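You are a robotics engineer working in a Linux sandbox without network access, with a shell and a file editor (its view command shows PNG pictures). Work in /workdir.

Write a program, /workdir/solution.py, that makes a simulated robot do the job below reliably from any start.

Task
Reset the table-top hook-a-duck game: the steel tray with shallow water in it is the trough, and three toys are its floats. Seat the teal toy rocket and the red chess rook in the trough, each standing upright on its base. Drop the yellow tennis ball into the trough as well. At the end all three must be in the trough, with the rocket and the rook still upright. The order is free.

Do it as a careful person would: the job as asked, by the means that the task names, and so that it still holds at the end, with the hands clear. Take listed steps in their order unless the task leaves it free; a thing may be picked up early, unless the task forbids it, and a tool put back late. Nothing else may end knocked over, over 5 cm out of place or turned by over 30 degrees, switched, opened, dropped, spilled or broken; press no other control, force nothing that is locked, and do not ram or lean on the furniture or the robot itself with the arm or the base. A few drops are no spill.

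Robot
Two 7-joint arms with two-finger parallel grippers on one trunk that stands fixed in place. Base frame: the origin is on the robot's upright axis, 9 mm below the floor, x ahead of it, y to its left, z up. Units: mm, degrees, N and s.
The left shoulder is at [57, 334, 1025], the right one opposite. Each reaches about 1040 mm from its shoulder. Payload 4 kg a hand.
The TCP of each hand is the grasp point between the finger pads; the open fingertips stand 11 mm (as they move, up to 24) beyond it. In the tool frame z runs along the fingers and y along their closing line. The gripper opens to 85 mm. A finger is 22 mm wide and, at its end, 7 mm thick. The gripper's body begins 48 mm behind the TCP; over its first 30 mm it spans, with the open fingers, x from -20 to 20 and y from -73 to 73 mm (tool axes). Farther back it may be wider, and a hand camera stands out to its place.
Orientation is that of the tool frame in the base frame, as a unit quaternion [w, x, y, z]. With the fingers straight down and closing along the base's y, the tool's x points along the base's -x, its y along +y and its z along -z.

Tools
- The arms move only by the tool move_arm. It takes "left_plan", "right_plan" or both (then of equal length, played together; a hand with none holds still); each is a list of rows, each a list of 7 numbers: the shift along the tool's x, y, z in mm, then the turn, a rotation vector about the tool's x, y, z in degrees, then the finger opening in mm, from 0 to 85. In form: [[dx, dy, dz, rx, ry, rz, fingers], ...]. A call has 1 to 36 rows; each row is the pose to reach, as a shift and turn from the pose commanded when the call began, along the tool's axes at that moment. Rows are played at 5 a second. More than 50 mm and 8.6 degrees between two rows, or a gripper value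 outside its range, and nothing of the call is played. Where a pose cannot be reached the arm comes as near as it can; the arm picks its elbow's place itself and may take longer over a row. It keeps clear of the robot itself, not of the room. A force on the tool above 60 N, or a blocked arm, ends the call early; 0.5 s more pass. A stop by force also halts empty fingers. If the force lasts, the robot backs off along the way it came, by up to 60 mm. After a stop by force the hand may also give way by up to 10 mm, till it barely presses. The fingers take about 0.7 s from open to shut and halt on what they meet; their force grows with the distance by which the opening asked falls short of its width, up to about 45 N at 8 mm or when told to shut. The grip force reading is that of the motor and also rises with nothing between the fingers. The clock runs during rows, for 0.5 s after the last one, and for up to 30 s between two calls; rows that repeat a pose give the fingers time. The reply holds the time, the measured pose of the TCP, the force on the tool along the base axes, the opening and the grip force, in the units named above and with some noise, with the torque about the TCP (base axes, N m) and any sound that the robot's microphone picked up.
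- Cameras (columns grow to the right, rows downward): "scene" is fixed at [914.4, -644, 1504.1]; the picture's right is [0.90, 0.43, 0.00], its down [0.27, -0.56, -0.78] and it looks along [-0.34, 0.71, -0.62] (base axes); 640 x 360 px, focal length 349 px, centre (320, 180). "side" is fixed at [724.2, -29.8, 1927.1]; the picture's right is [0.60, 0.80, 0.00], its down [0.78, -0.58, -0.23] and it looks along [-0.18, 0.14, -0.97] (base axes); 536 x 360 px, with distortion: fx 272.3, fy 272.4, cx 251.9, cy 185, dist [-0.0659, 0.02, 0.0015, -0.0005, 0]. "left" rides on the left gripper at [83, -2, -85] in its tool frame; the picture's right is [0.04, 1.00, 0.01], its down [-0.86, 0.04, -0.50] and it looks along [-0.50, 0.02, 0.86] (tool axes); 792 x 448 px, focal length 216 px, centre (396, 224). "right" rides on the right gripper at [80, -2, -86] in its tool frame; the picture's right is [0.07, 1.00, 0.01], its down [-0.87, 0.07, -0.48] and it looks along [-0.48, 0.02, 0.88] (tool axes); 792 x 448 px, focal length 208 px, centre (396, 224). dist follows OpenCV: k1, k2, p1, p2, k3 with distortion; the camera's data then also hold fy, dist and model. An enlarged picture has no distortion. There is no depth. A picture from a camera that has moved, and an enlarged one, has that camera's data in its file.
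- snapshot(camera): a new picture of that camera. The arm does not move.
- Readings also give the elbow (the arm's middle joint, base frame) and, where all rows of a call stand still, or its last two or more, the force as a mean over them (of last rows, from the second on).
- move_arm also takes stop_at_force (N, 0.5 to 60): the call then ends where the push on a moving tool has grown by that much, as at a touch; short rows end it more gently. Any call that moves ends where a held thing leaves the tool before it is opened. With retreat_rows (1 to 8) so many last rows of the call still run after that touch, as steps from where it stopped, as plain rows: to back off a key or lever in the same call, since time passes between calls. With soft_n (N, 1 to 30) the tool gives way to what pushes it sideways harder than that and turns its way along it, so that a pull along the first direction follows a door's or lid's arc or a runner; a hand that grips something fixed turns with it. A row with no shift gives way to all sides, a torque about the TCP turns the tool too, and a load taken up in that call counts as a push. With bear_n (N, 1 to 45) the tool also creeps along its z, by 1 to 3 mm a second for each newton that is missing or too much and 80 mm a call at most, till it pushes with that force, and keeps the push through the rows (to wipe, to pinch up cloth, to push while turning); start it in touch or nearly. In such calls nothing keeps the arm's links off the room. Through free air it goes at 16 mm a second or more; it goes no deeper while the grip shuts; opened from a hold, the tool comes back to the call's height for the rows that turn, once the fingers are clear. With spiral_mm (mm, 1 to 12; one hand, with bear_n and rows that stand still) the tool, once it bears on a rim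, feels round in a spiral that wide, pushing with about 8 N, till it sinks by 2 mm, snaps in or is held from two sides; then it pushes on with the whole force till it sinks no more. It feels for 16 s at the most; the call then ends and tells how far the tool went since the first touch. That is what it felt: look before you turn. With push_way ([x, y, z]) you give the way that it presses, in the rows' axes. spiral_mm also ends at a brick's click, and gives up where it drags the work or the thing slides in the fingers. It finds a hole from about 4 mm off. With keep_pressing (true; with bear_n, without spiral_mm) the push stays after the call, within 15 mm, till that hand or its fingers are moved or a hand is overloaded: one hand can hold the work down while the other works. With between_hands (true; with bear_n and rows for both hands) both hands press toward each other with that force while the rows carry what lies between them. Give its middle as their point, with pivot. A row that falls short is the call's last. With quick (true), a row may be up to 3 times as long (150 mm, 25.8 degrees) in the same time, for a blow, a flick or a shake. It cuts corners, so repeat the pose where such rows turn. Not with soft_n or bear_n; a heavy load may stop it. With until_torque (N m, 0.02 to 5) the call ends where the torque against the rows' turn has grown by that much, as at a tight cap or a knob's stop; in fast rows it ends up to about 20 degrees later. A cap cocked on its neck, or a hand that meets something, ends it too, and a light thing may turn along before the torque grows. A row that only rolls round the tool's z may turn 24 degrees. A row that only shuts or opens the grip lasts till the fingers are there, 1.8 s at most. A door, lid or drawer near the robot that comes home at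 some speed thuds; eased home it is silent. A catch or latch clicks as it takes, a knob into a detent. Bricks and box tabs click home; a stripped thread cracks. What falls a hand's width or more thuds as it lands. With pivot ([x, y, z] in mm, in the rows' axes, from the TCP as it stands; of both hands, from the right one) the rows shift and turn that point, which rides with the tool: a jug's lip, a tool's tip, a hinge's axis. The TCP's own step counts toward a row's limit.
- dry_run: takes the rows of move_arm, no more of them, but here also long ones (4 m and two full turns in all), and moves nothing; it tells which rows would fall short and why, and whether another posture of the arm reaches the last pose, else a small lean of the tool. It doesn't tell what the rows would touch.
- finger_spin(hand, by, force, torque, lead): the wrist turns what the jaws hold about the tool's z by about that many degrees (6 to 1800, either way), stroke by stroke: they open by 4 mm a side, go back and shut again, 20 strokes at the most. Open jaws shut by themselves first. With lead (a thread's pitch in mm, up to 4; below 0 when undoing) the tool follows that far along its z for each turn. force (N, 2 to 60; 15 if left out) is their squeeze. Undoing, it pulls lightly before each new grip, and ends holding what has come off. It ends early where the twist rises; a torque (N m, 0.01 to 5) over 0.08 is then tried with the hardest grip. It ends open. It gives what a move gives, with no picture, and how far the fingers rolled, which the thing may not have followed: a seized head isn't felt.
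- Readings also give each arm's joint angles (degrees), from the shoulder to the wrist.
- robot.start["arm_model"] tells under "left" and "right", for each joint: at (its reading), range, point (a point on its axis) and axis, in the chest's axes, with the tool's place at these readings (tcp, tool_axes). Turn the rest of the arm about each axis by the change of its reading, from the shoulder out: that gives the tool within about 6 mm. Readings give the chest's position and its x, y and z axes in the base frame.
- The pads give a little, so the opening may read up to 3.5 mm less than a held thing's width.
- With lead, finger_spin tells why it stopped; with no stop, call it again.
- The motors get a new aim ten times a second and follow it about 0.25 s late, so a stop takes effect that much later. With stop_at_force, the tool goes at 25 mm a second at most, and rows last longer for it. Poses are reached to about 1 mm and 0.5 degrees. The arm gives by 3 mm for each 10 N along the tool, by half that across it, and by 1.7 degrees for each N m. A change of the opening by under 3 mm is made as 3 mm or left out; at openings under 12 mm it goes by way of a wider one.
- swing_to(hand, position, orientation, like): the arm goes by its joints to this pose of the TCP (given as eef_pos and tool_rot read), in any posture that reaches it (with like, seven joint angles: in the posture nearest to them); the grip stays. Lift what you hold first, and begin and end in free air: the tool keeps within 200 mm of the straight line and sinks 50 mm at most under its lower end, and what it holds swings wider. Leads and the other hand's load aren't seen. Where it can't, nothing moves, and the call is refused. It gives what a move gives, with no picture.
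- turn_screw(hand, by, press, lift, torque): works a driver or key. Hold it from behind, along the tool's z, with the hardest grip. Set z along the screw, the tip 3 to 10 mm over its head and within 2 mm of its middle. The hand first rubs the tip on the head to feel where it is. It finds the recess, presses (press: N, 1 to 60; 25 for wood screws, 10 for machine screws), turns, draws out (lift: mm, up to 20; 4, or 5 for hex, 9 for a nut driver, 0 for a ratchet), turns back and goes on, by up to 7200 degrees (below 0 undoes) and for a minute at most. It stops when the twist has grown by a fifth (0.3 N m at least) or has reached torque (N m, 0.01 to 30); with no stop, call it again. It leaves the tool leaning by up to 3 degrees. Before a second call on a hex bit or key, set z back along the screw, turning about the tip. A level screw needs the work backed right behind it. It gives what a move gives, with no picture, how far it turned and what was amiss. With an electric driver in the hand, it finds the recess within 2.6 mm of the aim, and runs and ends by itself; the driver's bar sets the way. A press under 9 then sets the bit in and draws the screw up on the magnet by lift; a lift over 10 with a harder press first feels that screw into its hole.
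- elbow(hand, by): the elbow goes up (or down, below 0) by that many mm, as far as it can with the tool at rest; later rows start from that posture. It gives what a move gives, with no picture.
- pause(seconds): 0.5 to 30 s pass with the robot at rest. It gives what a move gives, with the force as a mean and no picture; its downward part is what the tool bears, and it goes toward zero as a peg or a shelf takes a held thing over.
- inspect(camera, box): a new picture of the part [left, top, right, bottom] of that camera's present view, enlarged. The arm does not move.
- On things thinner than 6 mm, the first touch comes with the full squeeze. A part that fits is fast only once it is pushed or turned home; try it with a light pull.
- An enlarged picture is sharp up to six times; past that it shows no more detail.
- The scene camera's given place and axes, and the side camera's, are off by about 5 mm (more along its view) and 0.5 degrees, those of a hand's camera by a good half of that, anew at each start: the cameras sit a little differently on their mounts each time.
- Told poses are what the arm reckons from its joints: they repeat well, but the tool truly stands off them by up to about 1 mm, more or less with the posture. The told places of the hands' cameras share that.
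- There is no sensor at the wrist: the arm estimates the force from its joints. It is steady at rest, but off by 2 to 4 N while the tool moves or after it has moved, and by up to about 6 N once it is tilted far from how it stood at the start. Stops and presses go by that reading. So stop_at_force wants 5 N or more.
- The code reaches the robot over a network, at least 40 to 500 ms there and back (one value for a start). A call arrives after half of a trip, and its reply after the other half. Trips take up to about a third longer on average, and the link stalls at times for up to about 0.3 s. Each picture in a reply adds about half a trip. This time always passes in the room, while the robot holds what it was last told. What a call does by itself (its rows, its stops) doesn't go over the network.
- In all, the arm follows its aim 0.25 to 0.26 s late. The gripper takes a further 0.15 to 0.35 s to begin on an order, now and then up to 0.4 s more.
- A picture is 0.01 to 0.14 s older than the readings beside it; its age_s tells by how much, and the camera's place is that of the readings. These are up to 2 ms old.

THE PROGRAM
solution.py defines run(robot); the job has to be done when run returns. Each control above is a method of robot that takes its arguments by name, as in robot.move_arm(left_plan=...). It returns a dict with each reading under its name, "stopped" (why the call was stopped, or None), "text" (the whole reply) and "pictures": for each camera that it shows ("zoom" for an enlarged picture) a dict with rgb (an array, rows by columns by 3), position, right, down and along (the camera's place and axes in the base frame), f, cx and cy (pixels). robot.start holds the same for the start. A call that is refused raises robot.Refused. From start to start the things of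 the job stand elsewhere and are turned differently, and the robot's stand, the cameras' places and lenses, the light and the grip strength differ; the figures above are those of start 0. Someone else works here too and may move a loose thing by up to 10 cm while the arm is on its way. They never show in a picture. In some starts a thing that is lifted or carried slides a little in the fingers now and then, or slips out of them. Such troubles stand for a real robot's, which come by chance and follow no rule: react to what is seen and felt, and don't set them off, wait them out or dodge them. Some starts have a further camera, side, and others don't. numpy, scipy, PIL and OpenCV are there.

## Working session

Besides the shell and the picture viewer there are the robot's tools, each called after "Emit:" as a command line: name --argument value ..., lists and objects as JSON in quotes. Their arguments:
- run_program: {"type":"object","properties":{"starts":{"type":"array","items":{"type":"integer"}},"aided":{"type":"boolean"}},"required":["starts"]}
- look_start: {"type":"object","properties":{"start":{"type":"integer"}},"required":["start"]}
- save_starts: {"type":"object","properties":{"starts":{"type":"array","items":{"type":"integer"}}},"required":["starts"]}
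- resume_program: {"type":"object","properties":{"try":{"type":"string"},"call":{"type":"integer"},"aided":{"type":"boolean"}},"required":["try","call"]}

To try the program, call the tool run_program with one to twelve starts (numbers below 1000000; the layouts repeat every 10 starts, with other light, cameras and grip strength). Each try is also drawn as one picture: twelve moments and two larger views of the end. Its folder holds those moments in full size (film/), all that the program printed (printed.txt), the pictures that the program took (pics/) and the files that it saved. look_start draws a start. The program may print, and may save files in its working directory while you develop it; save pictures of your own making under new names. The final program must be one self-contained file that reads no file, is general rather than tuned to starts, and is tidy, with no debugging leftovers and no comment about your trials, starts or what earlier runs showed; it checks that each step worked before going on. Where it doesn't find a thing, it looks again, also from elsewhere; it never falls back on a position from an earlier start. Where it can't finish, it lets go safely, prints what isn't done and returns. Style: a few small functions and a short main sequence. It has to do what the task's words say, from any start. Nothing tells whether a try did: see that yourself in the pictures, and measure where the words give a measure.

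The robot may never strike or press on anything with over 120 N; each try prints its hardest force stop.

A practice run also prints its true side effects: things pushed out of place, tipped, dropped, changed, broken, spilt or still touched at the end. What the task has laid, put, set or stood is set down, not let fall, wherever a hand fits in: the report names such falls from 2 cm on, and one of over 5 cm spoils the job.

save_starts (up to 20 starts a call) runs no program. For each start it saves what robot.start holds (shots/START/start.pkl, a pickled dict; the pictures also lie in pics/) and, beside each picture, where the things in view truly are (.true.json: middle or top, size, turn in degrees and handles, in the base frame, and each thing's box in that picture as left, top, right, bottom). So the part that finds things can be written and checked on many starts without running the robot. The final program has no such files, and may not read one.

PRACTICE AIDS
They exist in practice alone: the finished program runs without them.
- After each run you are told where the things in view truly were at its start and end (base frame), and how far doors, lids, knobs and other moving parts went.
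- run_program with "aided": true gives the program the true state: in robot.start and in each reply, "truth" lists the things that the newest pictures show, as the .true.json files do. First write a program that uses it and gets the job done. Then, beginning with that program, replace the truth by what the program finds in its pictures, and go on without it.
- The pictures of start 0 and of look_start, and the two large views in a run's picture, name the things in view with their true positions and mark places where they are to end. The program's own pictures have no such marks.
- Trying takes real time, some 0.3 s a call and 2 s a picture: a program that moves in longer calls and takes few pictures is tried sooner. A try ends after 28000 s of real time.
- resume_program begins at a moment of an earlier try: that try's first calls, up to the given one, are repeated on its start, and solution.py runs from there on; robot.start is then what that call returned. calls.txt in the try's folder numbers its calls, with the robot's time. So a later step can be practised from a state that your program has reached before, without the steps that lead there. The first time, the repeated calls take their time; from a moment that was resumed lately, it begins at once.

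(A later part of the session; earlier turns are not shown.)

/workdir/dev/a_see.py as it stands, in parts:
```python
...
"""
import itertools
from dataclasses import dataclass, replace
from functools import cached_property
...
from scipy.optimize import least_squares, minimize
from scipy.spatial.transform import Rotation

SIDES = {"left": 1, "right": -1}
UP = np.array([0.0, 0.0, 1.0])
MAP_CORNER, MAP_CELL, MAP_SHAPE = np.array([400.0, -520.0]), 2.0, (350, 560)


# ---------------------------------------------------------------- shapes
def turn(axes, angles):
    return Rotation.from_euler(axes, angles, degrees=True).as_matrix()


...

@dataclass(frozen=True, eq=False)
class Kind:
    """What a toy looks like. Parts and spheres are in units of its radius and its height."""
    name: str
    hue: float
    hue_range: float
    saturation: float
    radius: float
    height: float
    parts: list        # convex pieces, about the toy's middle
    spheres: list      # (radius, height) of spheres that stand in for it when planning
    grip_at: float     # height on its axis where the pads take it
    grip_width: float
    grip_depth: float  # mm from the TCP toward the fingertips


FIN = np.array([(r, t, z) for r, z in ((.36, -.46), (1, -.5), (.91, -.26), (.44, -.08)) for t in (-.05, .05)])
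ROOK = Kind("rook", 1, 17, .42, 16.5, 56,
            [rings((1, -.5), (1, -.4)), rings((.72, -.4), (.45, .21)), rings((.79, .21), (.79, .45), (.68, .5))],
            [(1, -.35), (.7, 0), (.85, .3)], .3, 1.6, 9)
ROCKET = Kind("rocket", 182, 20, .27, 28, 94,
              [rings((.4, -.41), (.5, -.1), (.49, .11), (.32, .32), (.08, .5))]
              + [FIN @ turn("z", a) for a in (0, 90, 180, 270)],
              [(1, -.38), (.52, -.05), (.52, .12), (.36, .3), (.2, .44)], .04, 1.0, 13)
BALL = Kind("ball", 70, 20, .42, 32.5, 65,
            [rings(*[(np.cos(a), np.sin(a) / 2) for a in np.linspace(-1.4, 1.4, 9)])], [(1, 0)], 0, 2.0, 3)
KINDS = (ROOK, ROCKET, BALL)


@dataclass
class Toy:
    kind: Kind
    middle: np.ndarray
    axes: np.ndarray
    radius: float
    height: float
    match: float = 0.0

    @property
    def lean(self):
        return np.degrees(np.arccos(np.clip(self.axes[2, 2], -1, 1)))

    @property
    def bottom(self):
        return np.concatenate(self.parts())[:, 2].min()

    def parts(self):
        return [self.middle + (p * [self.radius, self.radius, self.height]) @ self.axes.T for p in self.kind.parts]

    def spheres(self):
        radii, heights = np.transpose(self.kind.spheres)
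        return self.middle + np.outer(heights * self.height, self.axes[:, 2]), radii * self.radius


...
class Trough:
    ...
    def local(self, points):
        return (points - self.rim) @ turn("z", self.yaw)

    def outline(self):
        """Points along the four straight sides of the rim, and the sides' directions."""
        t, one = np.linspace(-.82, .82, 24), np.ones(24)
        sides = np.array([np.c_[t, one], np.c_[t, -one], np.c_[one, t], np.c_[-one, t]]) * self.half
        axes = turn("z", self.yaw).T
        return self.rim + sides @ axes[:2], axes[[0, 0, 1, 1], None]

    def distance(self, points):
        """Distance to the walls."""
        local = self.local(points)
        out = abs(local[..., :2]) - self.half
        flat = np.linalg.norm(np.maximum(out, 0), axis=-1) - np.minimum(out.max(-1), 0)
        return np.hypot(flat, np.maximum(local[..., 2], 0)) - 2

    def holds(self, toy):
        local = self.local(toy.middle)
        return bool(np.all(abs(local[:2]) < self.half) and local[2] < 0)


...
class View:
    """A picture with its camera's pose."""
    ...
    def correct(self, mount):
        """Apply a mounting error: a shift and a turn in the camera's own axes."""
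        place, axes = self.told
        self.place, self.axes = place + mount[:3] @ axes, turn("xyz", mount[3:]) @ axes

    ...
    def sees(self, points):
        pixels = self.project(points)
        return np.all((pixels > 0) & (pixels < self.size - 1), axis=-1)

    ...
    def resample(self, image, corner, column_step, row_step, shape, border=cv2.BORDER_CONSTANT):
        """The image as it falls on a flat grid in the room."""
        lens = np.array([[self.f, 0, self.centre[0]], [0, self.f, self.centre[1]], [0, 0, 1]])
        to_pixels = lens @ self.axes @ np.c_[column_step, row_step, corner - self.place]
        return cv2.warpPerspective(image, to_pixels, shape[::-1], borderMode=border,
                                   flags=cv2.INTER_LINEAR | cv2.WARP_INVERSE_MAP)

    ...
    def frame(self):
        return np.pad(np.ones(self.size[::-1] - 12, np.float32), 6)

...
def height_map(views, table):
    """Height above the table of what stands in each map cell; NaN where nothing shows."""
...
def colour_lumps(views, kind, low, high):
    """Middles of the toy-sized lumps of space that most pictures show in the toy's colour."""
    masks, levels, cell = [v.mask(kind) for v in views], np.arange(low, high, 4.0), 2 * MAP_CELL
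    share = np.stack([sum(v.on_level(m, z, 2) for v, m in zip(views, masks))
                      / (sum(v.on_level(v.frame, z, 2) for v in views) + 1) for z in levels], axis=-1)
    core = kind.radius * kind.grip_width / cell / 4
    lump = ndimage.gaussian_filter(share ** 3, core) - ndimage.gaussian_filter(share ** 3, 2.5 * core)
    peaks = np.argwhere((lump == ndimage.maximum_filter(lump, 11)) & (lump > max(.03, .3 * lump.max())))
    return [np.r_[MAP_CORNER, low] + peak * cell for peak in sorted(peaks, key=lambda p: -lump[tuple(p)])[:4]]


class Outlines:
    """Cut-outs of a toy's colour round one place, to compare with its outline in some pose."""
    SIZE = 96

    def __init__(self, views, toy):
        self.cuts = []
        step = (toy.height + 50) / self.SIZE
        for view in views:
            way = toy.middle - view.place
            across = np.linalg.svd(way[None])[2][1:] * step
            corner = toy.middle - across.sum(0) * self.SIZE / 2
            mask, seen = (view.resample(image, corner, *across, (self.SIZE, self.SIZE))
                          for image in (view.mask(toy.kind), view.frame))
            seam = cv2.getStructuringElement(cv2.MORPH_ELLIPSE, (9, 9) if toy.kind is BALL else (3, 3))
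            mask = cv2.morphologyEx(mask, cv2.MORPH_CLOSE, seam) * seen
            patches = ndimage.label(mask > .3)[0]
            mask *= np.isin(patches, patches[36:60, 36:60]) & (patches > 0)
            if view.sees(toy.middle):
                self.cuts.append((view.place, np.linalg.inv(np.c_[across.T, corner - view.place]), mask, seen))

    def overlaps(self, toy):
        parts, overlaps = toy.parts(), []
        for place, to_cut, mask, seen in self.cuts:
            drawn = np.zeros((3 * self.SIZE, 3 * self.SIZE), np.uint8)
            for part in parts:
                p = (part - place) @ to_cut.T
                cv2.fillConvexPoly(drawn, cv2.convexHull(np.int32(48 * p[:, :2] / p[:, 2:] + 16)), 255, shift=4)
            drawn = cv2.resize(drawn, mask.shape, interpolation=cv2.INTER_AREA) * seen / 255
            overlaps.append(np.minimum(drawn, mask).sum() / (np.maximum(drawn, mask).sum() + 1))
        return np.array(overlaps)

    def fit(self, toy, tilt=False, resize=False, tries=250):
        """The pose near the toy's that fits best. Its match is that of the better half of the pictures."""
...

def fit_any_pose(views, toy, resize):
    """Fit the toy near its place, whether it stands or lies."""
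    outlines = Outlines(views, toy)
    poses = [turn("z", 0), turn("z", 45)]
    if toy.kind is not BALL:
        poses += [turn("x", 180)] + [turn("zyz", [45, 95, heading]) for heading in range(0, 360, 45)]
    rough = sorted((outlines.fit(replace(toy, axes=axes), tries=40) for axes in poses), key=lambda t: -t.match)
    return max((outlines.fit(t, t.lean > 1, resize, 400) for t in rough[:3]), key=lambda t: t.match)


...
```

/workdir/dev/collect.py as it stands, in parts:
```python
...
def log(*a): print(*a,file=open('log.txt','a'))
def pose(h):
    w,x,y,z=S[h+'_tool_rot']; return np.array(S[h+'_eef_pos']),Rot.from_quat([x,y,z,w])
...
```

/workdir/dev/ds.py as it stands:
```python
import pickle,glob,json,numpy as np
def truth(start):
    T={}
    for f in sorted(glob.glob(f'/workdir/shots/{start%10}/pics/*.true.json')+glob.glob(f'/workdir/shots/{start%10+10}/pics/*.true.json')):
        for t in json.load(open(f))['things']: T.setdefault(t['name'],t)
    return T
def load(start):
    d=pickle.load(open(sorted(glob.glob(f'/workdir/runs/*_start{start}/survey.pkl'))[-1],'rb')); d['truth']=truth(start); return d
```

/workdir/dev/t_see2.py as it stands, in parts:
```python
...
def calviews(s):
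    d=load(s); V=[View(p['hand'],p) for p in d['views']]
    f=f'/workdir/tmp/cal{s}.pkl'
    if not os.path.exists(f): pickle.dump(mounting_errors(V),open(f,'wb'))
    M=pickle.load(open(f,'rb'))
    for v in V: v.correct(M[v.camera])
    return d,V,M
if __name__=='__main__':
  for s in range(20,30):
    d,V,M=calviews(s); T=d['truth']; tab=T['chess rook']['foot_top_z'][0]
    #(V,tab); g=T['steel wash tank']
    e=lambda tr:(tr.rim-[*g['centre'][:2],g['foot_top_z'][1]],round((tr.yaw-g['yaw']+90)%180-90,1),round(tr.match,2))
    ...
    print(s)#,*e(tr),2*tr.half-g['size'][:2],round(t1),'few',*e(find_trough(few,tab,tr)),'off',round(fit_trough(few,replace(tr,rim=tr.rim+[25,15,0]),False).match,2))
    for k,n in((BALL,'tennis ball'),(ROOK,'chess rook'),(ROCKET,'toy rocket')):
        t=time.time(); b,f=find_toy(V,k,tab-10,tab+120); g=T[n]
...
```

```bash
cd /workdir/dev; python3 - <<'E'
s=open('a_see.py').read()
a=s.index("class Outlines:"); b=s.index("    def overlaps(self, toy):")
s=s[:a]+'''class Outlines:
    """Cut-outs of a toy's colour round one place, to compare with its outline in some pose."""
    SIZE = 96

    def __init__(self, views, toy, blockers):
        self.cuts = [self.cut(view, toy, blockers) for view in views if view.sees(toy.middle)]

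    def cut(self, view, toy, blockers):
        """Blockers are spheres (x, y, z, radius); what they hide doesn't count against a pose."""
        step, way = (toy.height + 50) / self.SIZE, toy.middle - view.place
        across = np.linalg.svd(way[None])[2][1:] * step
        corner = toy.middle - across.sum(0) * self.SIZE / 2
        to_cut = np.linalg.inv(np.c_[across.T, corner - view.place])
        mask, seen = (view.resample(image, corner, *across, (self.SIZE, self.SIZE))
                      for image in (view.mask(toy.kind), view.frame))
        seam = cv2.getStructuringElement(cv2.MORPH_ELLIPSE, (9, 9) if toy.kind is BALL else (3, 3))
        mask = cv2.morphologyEx(mask, cv2.MORPH_CLOSE, seam) * seen
        patches = ndimage.label(mask > .3)[0]
        mask *= np.isin(patches, patches[36:60, 36:60]) & (patches > 0)
        for (u, v, depth), radius in zip((blockers[:, :3] - view.place) @ to_cut.T, blockers[:, 3]):
            if .5 < depth < 1:
                cv2.circle(seen, (int(u / depth), int(v / depth)), int(radius / depth / step) + 2, 0, -1)
        return view.place, to_cut, mask, np.maximum(seen, mask)

'''+s[b:]
s=s.replace("return self.middle + np.outer(heights * self.height, self.axes[:, 2]), radii * self.radius","return np.c_[self.middle + np.outer(heights * self.height, self.axes[:, 2]), radii * self.radius]")
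s=s.replace('''    def holds(self, toy):''','''    def spheres(self, table):
        rim = self.outline(1)[0].reshape(-1, 3)
        return np.array([[x, y, z, 3] for x, y, _ in rim for z in np.arange(self.rim[2], table, -6)])

    def holds(self, toy):''').replace("def outline(self):","def outline(self, share=.82):").replace("np.linspace(-.82, .82, 24)","np.linspace(-share, share, 24)")
a=s.index("def fit_any_pose")
s=s[:a]+'''def fit_any_pose(views, toy, blockers, resize=False):
    """Fit the toy near its place, whether it stands or lies."""
    outlines = Outlines(views, toy, blockers)
    poses = [turn("z", 0), turn("z", 45)]
    if toy.kind is not BALL:
        poses += [turn("x", 180)] + [turn("zyz", [45, 95, heading]) for heading in range(0, 360, 45)]
    rough = sorted((outlines.fit(replace(toy, axes=axes), tries=60) for axes in poses), key=lambda t: -t.match)
    return max((outlines.fit(t, True, resize, 500) for t in rough[:3]), key=lambda t: t.match)


def find_toy(views, kind, low, high, blockers, known=None):
    """The toy, with its middle between these heights, or None."""
    size = (known.radius, known.height) if known else (kind.radius, kind.height)
    fits = [fit_any_pose(views, Toy(kind, middle, np.eye(3), *size), blockers, not known)
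            for middle in colour_lumps(views, kind, low, high)]
    return max((toy for toy in fits if toy.match > GOOD_MATCH), key=lambda toy: toy.match, default=None)
'''
s=s.replace("(350, 560)\n","(350, 560)\nGOOD_MATCH, GOOD_RIM = 0.76, 0.33\n")
open('a_see.py','w').write(s)
E
cat > b_plan.py <<'E'


# ---------------------------------------------------------------- the arm

UPPER_ARM, FOREARM, WRIST_TO_TCP, FULL_REACH = 421.0, 314.0, 309.5, 722.0
BLOCKED = 2.0  # a pose or plan that costs this much touches something or is out of reach


def pose_at(places, axes):
    """4 x 4 poses from places and axes."""
    shape = np.broadcast_shapes(np.shape(places)[:-1], np.shape(axes)[:-2])
    poses = np.tile(np.eye(4), (*shape, 1, 1))
    poses[..., :3, :3], poses[..., :3, 3] = axes, places
    return poses


def raised(poses, by):
    return pose_at(poses[..., :3, 3] + by * UP, poses[..., :3, :3])


def pointing(yaw, tilt):
    """Tool axes with the camera toward the yaw and the fingers tilted that way from straight down."""
    yaw, tilt = np.broadcast_arrays(yaw, tilt)
    return turn("xyz", np.c_[np.full(yaw.size, 180), -tilt.ravel(), yaw.ravel()]).reshape(*yaw.shape, 3, 3)


def shoulder(hand):
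    return np.array([57.0, 334.0 * SIDES[hand], 1025.0])


def wrist_offset(hand, poses):
    return poses[..., :3, 3] - WRIST_TO_TCP * poses[..., :3, 2] - shoulder(hand)


def unit(vectors):
    return vectors / (np.linalg.norm(vectors, axis=-1, keepdims=True) + 1e-9)


def angle(a, b):
    return np.degrees(np.arccos(np.clip((unit(a) * unit(b)).sum(-1), -1, 1)))


def beyond(value, easy, limit):
    """A cost that is 0 up to an easy value and 1 at the limit."""
    return np.maximum((value - easy) / (limit - easy), 0) ** 2


def hand_spheres(opening):
    """Spheres (x, y, z, radius) that cover the fingers, gripper, camera and wrist, in the tool frame."""
    y = opening / 2
    tip = np.sqrt(57.15 ** 2 - (y - 4.9) ** 2) - 32
    knuckle, crank = np.array([y + 24, tip - 52]), np.array([55 + y / 6, -63 - .56 * y])
    finger = [(x, y + 3.5, tip - back, 4.5) for x in (2, 7) for back in (4, 13, 22, 31)]
    finger += [(5, y + 11, tip - 42, 9), (14, y + 8, tip - 45, 6.5), (13, y / 2 + 10, tip / 2 - 61, 8)]
    finger += [(6, *(knuckle + t * (crank - knuckle)), 8.5) for t in (0, .33, .67, 1)]
    body = [(0, side, -72, 22) for side in (-22, 0, 22)] + [(66, side, -160, 27) for side in (-26, 26)]
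    body += [(0, 0, z, 51) for z in range(-120, -311, -38)] + [(88, 0, -98, 26)]
    return np.concatenate([np.multiply(finger, [a, b, 1, 1]) for a in (1, -1) for b in (1, -1)] + [body])


def placed(poses, spheres):
    middles = spheres[:, :3] @ np.swapaxes(poses[..., :3, :3], -1, -2) + poses[..., None, :3, 3]
    return np.concatenate([middles, np.broadcast_to(spheres[:, 3:], (*middles.shape[:-1], 1))], axis=-1)


def arm_posture(hand, poses):
    """With the elbow up: how strained the joints are, and spheres that cover the arm."""
    wrist = wrist_offset(hand, poses)
    reach, way = np.linalg.norm(wrist, axis=-1, keepdims=True), unit(wrist)
    along = np.minimum((reach ** 2 + UPPER_ARM ** 2 - FOREARM ** 2) / (2 * reach), UPPER_ARM - 1)
    elbow = along * way + np.sqrt(UPPER_ARM ** 2 - along ** 2) * unit(UP - way * way[..., 2:])
    forearm = wrist - elbow
    hinge, bend = np.cross(forearm, poses[..., :3, 2]), angle(forearm, poses[..., :3, 2])
    elbow_out = (elbow * unit(wrist * [1, 1, 0])).sum(-1)
    strain = (.3 * beyond(reach[..., 0], 690, FULL_REACH) + beyond(reach[..., 0], FULL_REACH, 729)
              + beyond(bend, 104, 113) + .5 * beyond(bend, 28, 8) + .3 * beyond(elbow_out, 70, 0)
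              + beyond(angle(hinge, np.cross(elbow, forearm)), 80, 140)
              + beyond(angle(hinge, -poses[..., :3, 1]), 115, 150))
    middles = [elbow * t for t in (.7, .85)] + [elbow + forearm * t for t in np.linspace(0, .85, 6)]
    return strain, np.insert(np.stack(middles, -2) + shoulder(hand), 3, 55, axis=-1)


def lean_and_spin(hand, pose, last_joint=0.0):
    """The tool's orientation as three angles that can be blended without overwinding the wrist."""
    lean = unit(np.cross(-UP, pose[:3, 2])) * angle(-UP, pose[:3, 2])
    x, y, _ = Rotation.from_rotvec(-lean, degrees=True).apply(pose[:3, 0].copy())
    wrist = wrist_offset(hand, pose)
    near = np.degrees(np.arctan2(wrist[1], wrist[0])) - SIDES[hand] * last_joint
    return np.r_[lean[:2], near + (np.degrees(np.arctan2(y, x)) - near + 180) % 360 - 180]


def path_through(hand, corners, steps=10):
    """Poses along straight legs between corners (place, lean, spin), drawn in to stay within reach."""
    points = np.concatenate([np.linspace(a, b, steps + 1)[1:] for a, b in zip(corners, corners[1:])])
    leans = Rotation.from_rotvec(points[:, 3:] * [1, 1, 0], degrees=True).as_matrix()
    poses = pose_at(points[:, :3], leans @ pointing(points[:, 5], 0))
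    wrist = wrist_offset(hand, poses[:-1])
    room = np.sqrt(np.maximum(FULL_REACH ** 2 - wrist[:, 2] ** 2, 1))
    poses[:-1, :2, 3] -= unit(wrist[:, :2]) * np.maximum(np.hypot(*wrist.T[:2]) - room, 0)[:, None]
    return poses


# ---------------------------------------------------------------- planning

HOVER = 95.0       # hands come and go straight down and up over this height
FLOOR = 3.0        # thickness of the trough's floor
PITCHES = np.arange(-40, 81, 5)
YAWS = np.arange(-180, 180, 7.5)
BERTHS = {ROOK: (.56, -.52), ROCKET: (.44, .36), BALL: (-.38, 0)}  # in half lengths and half widths


class World:
    """What is known of the table: its height, the clutter, the trough and the toys."""

    def __init__(self, table, heights, trough, toys):
        self.table, self.trough, self.toys = table, trough, toys
        cells = np.moveaxis(np.indices(MAP_SHAPE), 0, -1) * MAP_CELL + MAP_CORNER
        self.top = cv2.convexHull(np.float32(cells[ndimage.binary_opening(abs(heights) < 5, iterations=2)]))
        heights = np.where(heights > 8, heights, 0)
        over_trough = np.all(abs(trough.local(np.dstack([cells, heights]))[..., :2]) < trough.half + 16, axis=-1)
        heights[over_trough] = 0
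        for toy in toys.values():
            for *middle, _, radius in toy.spheres():
                heights[np.linalg.norm(cells - middle, axis=-1) < radius + 12] = 0
        # Of a tall thing only the middle of its top may have shown.
        disc = cv2.getStructuringElement(cv2.MORPH_ELLIPSE, (15, 15))
        self.heights = np.maximum(heights, cv2.dilate(heights * (heights > 85), disc))
        self.gaps = np.float32(ndimage.distance_transform_edt(
            self.heights[::2, ::2, None] <= np.arange(0, 520, 4), sampling=4))

    def blockers(self, kind):
        return np.concatenate([self.trough.spheres(self.table), self.other_toys(kind)])

    def other_toys(self, kind):
        return np.concatenate([t.spheres() for k, t in self.toys.items() if k is not kind] + [np.zeros((0, 4))])

    def clutter_gap(self, points):
        cell = np.round((points - np.r_[MAP_CORNER, self.table]) / 4).astype(int)
        inside = np.clip(cell, 0, np.array(self.gaps.shape) - 1)
        return np.hypot(self.gaps[tuple(np.moveaxis(inside, -1, 0))], 4 * np.linalg.norm(cell - inside, axis=-1))

    def crowding(self, spheres, kind):
        """0 where the spheres have ample room and 1 where they touch anything but this kind of toy."""
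        points, radii = spheres[..., :3], spheres[..., 3]
        height = points[..., 2] - self.table
        ample = np.clip(.3 * height, 10, 50)
        gap = np.minimum(self.trough.distance(points), height + 4)
        for *middle, radius in self.other_toys(kind):
            gap = np.minimum(gap, np.linalg.norm(points - middle, axis=-1) - radius)
        clutter = beyond(self.clutter_gap(points) - radii, ample, 0) * np.clip(height / 70, .3, 2)
        return np.maximum(clutter, 1.5 * beyond(gap - radii, 9, 0)).max(-1)

    def cost(self, hand, poses, spheres, kind, lifts=(0,)):
        """How tight or strained each pose is, at the worst of these heights over it."""
        worst = np.zeros(poses.shape[:-2])
        for lift in lifts:
            strain, arm = arm_posture(hand, raised(poses, lift))
            open_ = np.maximum(worst, strain) < 2 * BLOCKED
            body = np.concatenate([placed(raised(poses[open_], lift), spheres), arm[open_]], axis=-2)
            strain[open_] += self.crowding(body, kind)
            worst = np.maximum(worst, strain)
        return worst

    def is_done(self, kind):
        toy = self.toys.get(kind)
        if toy is None or not self.trough.holds(toy):
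            return False
        return kind is BALL or (toy.lean < 8 and toy.bottom < self.table + FLOOR + 8)
E
cat > t_cov.py <<'E'
exec(open('a_see.py').read()+open('b_plan.py').read())
rng=np.random.default_rng(0)
def view(P,pitch=27,f=215):
    a=np.radians(pitch); al=np.array([-np.sin(a),0,np.cos(a)]); dn=np.array([-np.cos(a),0,-np.sin(a)]); R=P[:3,:3]
    d=np.array([11,0,11])-[81,0,-84]; v=224+f*(d@dn)/(d@al)-8; k=448/v
    return View('l',dict(rgb=np.zeros((448,792,3)),f=f*k,cx=396,cy=224*k,position=P[:3,3]+R@[81,0,-84],right=R[:,1],down=R@dn,along=R@al))
G=np.array([(x,y,z) for x in range(500,960,50) for y in range(-420,421,60) for z in (740,900,1050,1110) if x<880 or z<800])
C=[]
while len(C)<1500:
    q=(rng.integers(40,72)*10,rng.integers(-15,55)*10,rng.integers(-14,12)*5,rng.integers(2,11)*5)
    P=pose_at(np.array([q[0],q[1],1210.]),pointing(q[2],q[3]))
    if arm_posture('left',P[None])[0][0]<.1:
        v=view(P); C.append((q,v.sees(G)*1+v.sees(G*[1,-1,1]),v.place))
def sc(I):
    n=sum(C[i][1] for i in I); pl=np.array([C[i][2][:2] for i in I]); pl=np.r_[pl,pl*[1,-1]]
    D=np.linalg.norm(pl[:,None]-pl,axis=-1)+np.eye(len(pl))*999; Q=np.array([C[i][0] for i in I])
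    return np.mean(np.log(n+.5))+.004*np.minimum(D.min(1),130).mean()+.006*min(Q[:,2].std(),30)+.012*min(Q[:,3].std(),10)
I=list(range(8))
for it in range(4):
    for k in range(8): I[k]=max(range(len(C)),key=lambda j:sc(I[:k]+[j]+I[k+1:]))
def rep(Q):
    n=0
    for q in Q:
        P=pose_at(np.array([q[0],q[1],1210.]),pointing(q[2],q[3])); v=view(P); n=n+v.sees(G)*1+v.sees(G*[1,-1,1])
    for z in (740,900,1050,1110): print(z,np.percentile(n[G[:,2]==z],[0,10,50]),end='; ')
    print()
Q=[tuple(map(int,C[i][0])) for i in I]; print(sorted(Q,key=lambda q:q[1])); rep(Q)
rep([(670,400,15,18),(680,230,-10,22),(600,40,-25,22),(440,10,-40,8),(500,130,10,32),(560,280,50,15),(540,430,-20,15)])
E
python3 t_cov.py
```

```text
[(410, -110, 10, 50), (510, 140, 10, 20), (470, 250, -70, 50), (570, 340, -50, 45), (690, 370, -65, 50), (490, 440, -60, 50), (400, 540, -45, 50), (620, 540, -50, 50)]
740 [ 9. 10. 14.]; 900 [ 7.  10.9 14. ]; 1050 [ 3.  6. 12.]; 1110 [1. 3. 8.]; 
740 [ 5.  6. 10.]; 900 [2. 4. 7.]; 1050 [2. 2. 4.]; 1110 [1.  1.9 3. ]; 
```

```bash
cd /workdir/dev; python3 - <<'E'
s=open('a_see.py').read()
s=s.replace("core) - ndimage.gaussian_filter(share ** 3, 2.5 * core)","core) - 1.5 * ndimage.gaussian_filter(share ** 3, 2.5 * core)").replace("-lump[tuple(p)])[:4]","-lump[tuple(p)])[:5]").replace("max(.03, .3 * lump.max())","max(.01, .25 * lump.max())")
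s=s.replace('''    def parts(self):
        return [self.middle''','''    @property
    def width(self):
        return self.kind.grip_width * self.radius

    def seen_from(self, pose):
        """The same toy in the frame of this pose."""
        return replace(self, middle=(self.middle - pose[:3, 3]) @ pose[:3, :3], axes=pose[:3, :3].T @ self.axes)

    def resting(self, place, axes):
        """The same toy, turned to these axes, with its lowest point as high as the place."""
        return replace(self, middle=place - UP * replace(self, middle=0 * UP, axes=axes).bottom, axes=axes)

    def parts(self):
        return [self.middle''')
open('a_see.py','w').write(s)
s=open('b_plan.py').read()
s=s.replace("gap = np.minimum(self.trough.distance(points), height + 4)","gap = np.minimum(self.trough.distance(points), height + 1 + np.clip(2 * (height - radii), 0, 6))")
s+='''

@dataclass
class Plan:
    cost: float
    hand: str
    grasp: tuple  # index into grasps(toy)
    goal: Toy


def grasps(toy):
    """Tool poses that close across the toy's axis, by pitch to that axis and yaw round it."""
    axes = toy.axes @ pointing(YAWS, PITCHES[:, None])
    point = toy.middle + toy.axes[:, 2] * toy.kind.grip_at * toy.height
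    poses = pose_at(point - toy.kind.grip_depth * axes[..., 2], axes)
    hand = placed(poses, hand_spheres(toy.width))
    return raised(poses, np.clip(toy.bottom + 2.5 - (hand[..., 2] - hand[..., 3]).min(-1), 0, 9)[..., None])


def opening_for(toy, spare):
    return min(85.0, toy.width + spare)


def trough_goals(world, toy, mirror, count):
    """The roomiest places for the upright toy near its berth in the trough."""
    trough = world.trough
    berth = np.multiply(BERTHS[toy.kind], mirror) * trough.half
    spots = berth + np.array(list(itertools.product(range(-120, 121, 5), repeat=2)))
    spots = spots[np.all(abs(spots) < trough.half - toy.radius, axis=1)]
    places = (trough.rim + spots @ turn("z", trough.yaw).T[:2]) * [1, 1, 0] + (world.table + FLOOR) * UP
    model = toy.resting(0 * UP, np.eye(3))
    costs = world.crowding(placed(raised(pose_at(places, np.eye(3)), 0), model.spheres()), toy.kind, floor=False)
    costs += .15 * np.linalg.norm(spots - berth, axis=1) ** .8 / 10
    return [(costs[i], toy.resting(places[i], np.eye(3))) for i in np.argsort(costs)[:count]]


def table_goals(world, toy, axes):
    """Free places on the table where either hand can take the toy up again."""
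    places = np.array([(x, y, world.table) for x in range(520, 800, 30) for y in range(-270, 280, 30)])
    inside = np.array([cv2.pointPolygonTest(world.top, (x, y), True) for x, y, _ in places])
    room = np.minimum(world.clutter_gap(places + 6 * UP), world.trough.distance(places))
    for *middle, radius in world.other_toys(toy.kind):
        room = np.minimum(room, np.linalg.norm(places - middle, axis=1) - radius)
    costs = (beyond(inside, 75, 40) + beyond(room, 90, toy.height / 2)
             + 9 * np.all(abs(world.trough.local(places)[:, :2]) < world.trough.half, axis=1)
             + np.linalg.norm(places[:, :2] - [600, 0], axis=1) / 800)
    return [(costs[i], toy.resting(places[i], axes)) for i in np.argsort(costs)[:12]]


def put_costs(world, hand, goals):
    """For each goal and each grasp, the cost of setting the toy down there."""
    toy = goals[0][1]
    costs = np.array([extra + world.cost(hand, grasps(goal), hand_spheres(opening_for(toy, 12)), toy.kind, (0, 30, HOVER))
                      for extra, goal in goals]) + (PITCHES[:, None] / 120) ** 2
    free = (1, 2) if toy.kind is BALL else (2,) if toy.lean < 1 else ()
    return np.broadcast_to(costs.min(free, keepdims=True), costs.shape)


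def plan_move(world, toy, mirror, detours=True):
    """The best hand, grasp and goal: into the trough, or else first to a better pose on the table."""
    spheres = hand_spheres(opening_for(toy, 24))
    picks = {hand: world.cost(hand, grasps(toy), spheres, toy.kind, (0, 30, HOVER)) + (PITCHES[:, None] / 200) ** 2
             for hand in SIDES}

    def plans(goals, extra):
        for hand, pick in picks.items():
            puts = put_costs(world, hand, goals)
            goal, *grasp = np.unravel_index((pick + puts).argmin(), puts.shape)
            yield Plan((pick + puts).min() + extra, hand, tuple(grasp), goals[goal][1]), puts.min()

    options = list(plans(trough_goals(world, toy, mirror, 5), 0))
    later = min(put for _, put in options) + .7
    if detours and min(plan.cost for plan, _ in options) > later + min(pick.min() for pick in picks.values()):
        options += plans(table_goals(world, toy, np.eye(3)), later + (toy.kind is BALL))
        if toy.lean > 30:
            head_to_robot = turn("z", 180 - np.degrees(np.arctan2(toy.axes[1, 2], toy.axes[0, 2])))
            options += plans(table_goals(world, toy, head_to_robot @ toy.axes), later + 1.2)
    return min((plan for plan, _ in options), key=lambda plan: plan.cost)


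def choose_mirror(world):
    """Which way round the three berths are easiest to fill."""
    def total(mirror):
        ahead, cost = copy.copy(world), 0.0
        for kind in [k for k in KINDS if k in world.toys]:
            plan = plan_move(ahead, world.toys[kind], mirror, detours=False)
            ahead.toys, cost = {**ahead.toys, kind: plan.goal}, cost + plan.cost
        return cost

    return min(itertools.product((1, -1), repeat=2), key=total)


def put_pose(world, hand, held, goals, near):
    """The best tool pose that sets the held toy (given in the tool frame) on a goal, and its cost."""
    if held.kind is BALL:
        axes = pointing(YAWS, PITCHES[:, None]).reshape(-1, 3, 3)
    else:
        spins = np.arange(0, 360, 3) if goals[0][1].lean < 1 else np.arange(-30, 31, 3)
        axes = turn("z", spins[:, None]) @ goals[0][1].axes @ held.axes.T
    poses = np.array([pose_at(goal.middle - axes @ held.middle, axes) for _, goal in goals])
    costs = world.cost(hand, poses, hand_spheres(opening_for(held, 12)), held.kind, (0, 30, HOVER))
    costs += np.array([[extra] for extra, _ in goals]) + (angle(axes[..., 2], -UP) / 120) ** 2
    best = np.unravel_index((costs + angle(axes[..., 0], near[:3, 0]) / 2000).argmin(), costs.shape)
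    return poses[best], costs[best]


def route(world, hand, start, end, spheres, kind):
    """A short, roomy path between two corners, tried over many pairs of corners in between."""
    dice, length = np.random.default_rng(0), np.linalg.norm(end[:3] - start[:3])
    options = [[start, (2 * start + end) / 3, (start + 2 * end) / 3, end]]
    for _ in range(400):
        ends, wide = np.array([start, end]), dice.uniform() ** 2
        ends[:, 2] = np.maximum(ends[:, 2], world.table + dice.uniform(140, 470))
        ends[:, :2] += dice.normal(0, 130 * wide, (2, 2))
        ends[:, 3:] = start[3:] + np.outer(np.sort(dice.beta(.4, .4, 2)), end[3:] - start[3:])
        options.append([start, *ends, end])
    paths = np.array([path_through(hand, corners) for corners in options])
    places = np.insert(paths[..., :3, 3], 0, start[:3], axis=1)
    detour = np.linalg.norm(np.diff(places, axis=1), axis=-1).sum(1) - length
    costs = world.cost(hand, paths, spheres, kind)
    best = np.argmin(costs.max(1) + 2 * costs.mean(1) + detour / 1500)
    return paths[best], costs[best].max()
'''
s=s.replace("def crowding(self, spheres, kind):","def crowding(self, spheres, kind, floor=True):").replace("gap = np.minimum(self.trough.distance(points), height + 1 + np.clip(2 * (height - radii), 0, 6))","gap = self.trough.distance(points)").replace("        return np.maximum(clutter, 1.5 * beyond(gap - radii, 9, 0)).max(-1)","        return np.max([clutter, 1.5 * beyond(gap - radii, 9, 0), floor * beyond(height - radii, 2.5, -.5)], axis=(0, -1))").replace("placed(raised(pose_at(places, np.eye(3)), 0), model","placed(pose_at(places, np.eye(3)), model")
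open('b_plan.py','w').write(s)
s=open('a_see.py').read().replace("import itertools\n","import copy\nimport itertools\n").replace("import Rotation\n","import Rotation, Slerp\n"); open('a_see.py','w').write(s)
E
cat > t_plan.py <<'E'
import os,sys,time,pickle
os.system('cat a_see.py b_plan.py > ab.py')
from ab import *
from ds import *
np.set_printoptions(precision=1,suppress=True,linewidth=200)
def calviews(s):
    d=load(s); V=[View(p['hand'],p) for p in d['views']]
    M=pickle.load(open(f'/workdir/tmp/cal{s}.pkl','rb'))
    for v in V: v.correct(M[v.camera])
    return d,V,M
def mkworld(s):
    T=truth(s); tab=T['chess rook']['foot_top_z'][0]; f=f'../tmp/h{s}.npy'
    if not os.path.exists(f): np.save(f,height_map(calviews(s)[1],tab))
    g=T['steel wash tank']; tr=Trough(np.r_[g['centre'][:2],g['foot_top_z'][1]],g['yaw'],np.array(g['size'][:2])/2-2.4)
    toys={k:Toy(k,np.array(T[n]['centre']),np.eye(3),T[n]['size'][0]/2,T[n]['size'][2]) for k,n in((BALL,'tennis ball'),(ROOK,'chess rook'),(ROCKET,'toy rocket'))}
    return World(tab,np.load(f),tr,toys)
if __name__=='__main__':
  for s in range(20,30):
    w=mkworld(s); t=time.time(); m=choose_mirror(w); print(s,m,round(time.time()-t))
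    for k in KINDS:
        toy=w.toys[k]; t=time.time(); p=plan_move(w,toy,m); G=grasps(toy)[p.grasp]; held=toy.seen_from(G)
        P,c=put_pose(w,p.hand,held,trough_goals(w,toy,m,10),G)
        cor=lambda P:np.r_[P[:3,3],lean_and_spin(p.hand,P)]
        path,rc=route(w,p.hand,cor(raised(G,HOVER)),cor(raised(P,HOVER)),np.r_[hand_spheres(toy.width),held.spheres()],k)
        park=pose_at(np.array([440,540*SIDES[p.hand],1210.]),pointing(-45*SIDES[p.hand],35))
        r2=route(w,p.hand,cor(park),cor(raised(G,HOVER)),hand_spheres(85),None)[1]
        print(f'   {k.name} {p.hand} cost {p.cost:.2f} pitch {PITCHES[p.grasp[0]]} yaw {YAWS[p.grasp[1]]} in {w.trough.holds(p.goal)} put {c:.2f}',cor(P)[3:],w.trough.local(P[:3,3]+P[:3,:3]@held.middle)[:2],f'route {rc:.2f} z {path[:,2,3].max()-w.table:.0f} {r2:.2f} t {time.time()-t:.0f}')
        w.toys[k]=p.goal
E
python3 t_plan.py
```

```text
20 (-1, 1) 4
   rook right cost 1.14 pitch 0 yaw -37.5 in True put 0.68 [ -0.    0.  -49.5] [-37.1 -21.5] route 0.18 z 152 0.00 t 2
   rocket left cost 0.37 pitch 40 yaw 30.0 in True put 0.32 [ 21.8 -33.5  33. ] [-8.  21.8] route 0.00 z 161 0.13 t 1
   ball right cost 3.65 pitch 35 yaw 30.0 in True put 2.95 [ -2.  -14.9  -7.5] [ 38.5 -25. ] route 0.06 z 192 0.01 t 1
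21 (1, -1) 6
   rook left cost 0.84 pitch -10 yaw -142.5 in True put 0.21 [  2.8   9.6 -16.5] [30.9 25.7] route 0.10 z 176 0.01 t 2
   rocket left cost 0.01 pitch 0 yaw -120.0 in True put 0.01 [   0.    0. -120.] [ 32.2 -21.3] route 0.00 z 157 0.00 t 2
   ball right cost 2.72 pitch 45 yaw 30.0 in True put 1.76 [ -6.1  -7.9 -37.5] [-32.8  -5. ] route 0.25 z 204 0.09 t 4
22 (1, -1) 4
   rook left cost 0.81 pitch -20 yaw -157.5 in True put 0.22 [-19.2   5.7  73.5] [31.5 26. ] route 0.02 z 151 0.00 t 1
   rocket left cost 0.00 pitch 0 yaw -105.0 in True put 0.00 [   0.    0. -105.] [ 32.6 -21.5] route 0.00 z 162 0.00 t 1
   ball left cost 3.30 pitch 45 yaw -30.0 in True put 1.76 [-10.  -17.3 -30. ] [-28.2  10. ] route 0.09 z 181 0.29 t 1
23 (1, 1) 5
   rook left cost 0.41 pitch -20 yaw 90.0 in True put 0.15 [  5.2  19.3 -15. ] [ 35.4 -20.2] route 0.00 z 151 0.00 t 1
   rocket left cost 0.18 pitch 0 yaw -135.0 in True put 0.18 [   0.    0. -111.] [11.7 20.9] route 0.00 z 162 0.01 t 1
   ball left cost 3.71 pitch 50 yaw -7.5 in True put 3.03 [-0.  -0.  22.5] [-27.4 -25. ] route 0.00 z 132 0.02 t 1
24 (-1, 1) 4
   rook left cost 0.16 pitch 15 yaw -30.0 in True put 0.12 [-12.1  -8.8 -54. ] [-40.4 -24.1] route 0.00 z 152 0.01 t 1
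   rocket left cost 0.14 pitch 10 yaw -30.0 in True put 0.14 [ -5.   -8.7 -30. ] [-20.7  23.6] route 0.00 z 166 0.00 t 1
   ball right cost 2.09 pitch 45 yaw -22.5 in True put 1.05 [ 15.2 -19.8  37.5] [ 35.8 -15. ] route 0.06 z 161 0.13 t 1
25 (1, -1) 4
   rook left cost 0.25 pitch 25 yaw -112.5 in True put 0.17 [ -5.8 -24.3 -13.5] [39.6 23.3] route 0.00 z 152 0.20 t 1
   rocket left cost 0.15 pitch 0 yaw -105.0 in True put 0.15 [   0.    0. -105.] [ 20.  -23.1] route 0.00 z 166 0.00 t 1
   ball right cost 2.43 pitch 35 yaw 7.5 in True put 1.84 [24.1 -6.5 75. ] [-35.2  15. ] route 0.16 z 155 0.19 t 1
26 (1, 1) 3
   rook right cost 1.94 pitch 45 yaw 67.5 in True put 0.54 [ 32.6 -31.   46.5] [ 40.1 -23.9] route 0.36 z 335 1.55 t 2
   rocket left cost 0.00 pitch 5 yaw 7.5 in True put 0.00 [ 0.7 -5.   7.5] [35.5 23.4] route 0.00 z 166 0.00 t 1
   ball right cost 3.10 pitch 35 yaw 37.5 in False put 4.37 [ 27.8 -21.3  52.5] [-35.6  -5. ] route 0.33 z 187 0.04 t 3
27 (1, -1) 2
   rook left cost 1.80 pitch 50 yaw -52.5 in True put 0.94 [-50.   -1.3 -88.5] [36.5 29.9] route 0.66 z 169 0.00 t 1
   rocket left cost 0.14 pitch 25 yaw 0.0 in True put 0.11 [ 17.7 -17.7  45. ] [ 31.6 -24.2] route 0.01 z 231 0.02 t 1
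   ball left cost 2.33 pitch 60 yaw -22.5 in True put 1.14 [ -5.2 -19.3 -15. ] [-31.6  10. ] route 0.30 z 309 0.86 t 1
28 (-1, -1) 5
   rook left cost 0.34 pitch 15 yaw -97.5 in True put 0.15 [-12.8  -7.8 -58.5] [-35.9  20.7] route 0.00 z 151 0.00 t 1
   rocket left cost 1.82 pitch -20 yaw 7.5 in True put 0.20 [  19.2   -5.7 -106.5] [-12.2 -21.3] route 0.93 z 333 1.40 t 1
   ball right cost 3.85 pitch 40 yaw -22.5 in True put 2.91 [ -0.   0. -15.] [27.8 25. ] route 0.03 z 181 0.06 t 2
29 (1, -1) 7
   rook left cost 0.68 pitch 15 yaw -75.0 in True put 0.17 [13.7 -6.1 66. ] [30.1 25. ] route 0.00 z 147 0.00 t 2
   rocket left cost 0.15 pitch 0 yaw -120.0 in True put 0.15 [   0.    0. -120.] [ 16.5 -20.7] route 0.00 z 156 0.00 t 2
   ball right cost 3.06 pitch 40 yaw 22.5 in True put 2.51 [ 12.2  15.9 -37.5] [-32.2  15. ] route 0.35 z 142 0.02 t 2
```

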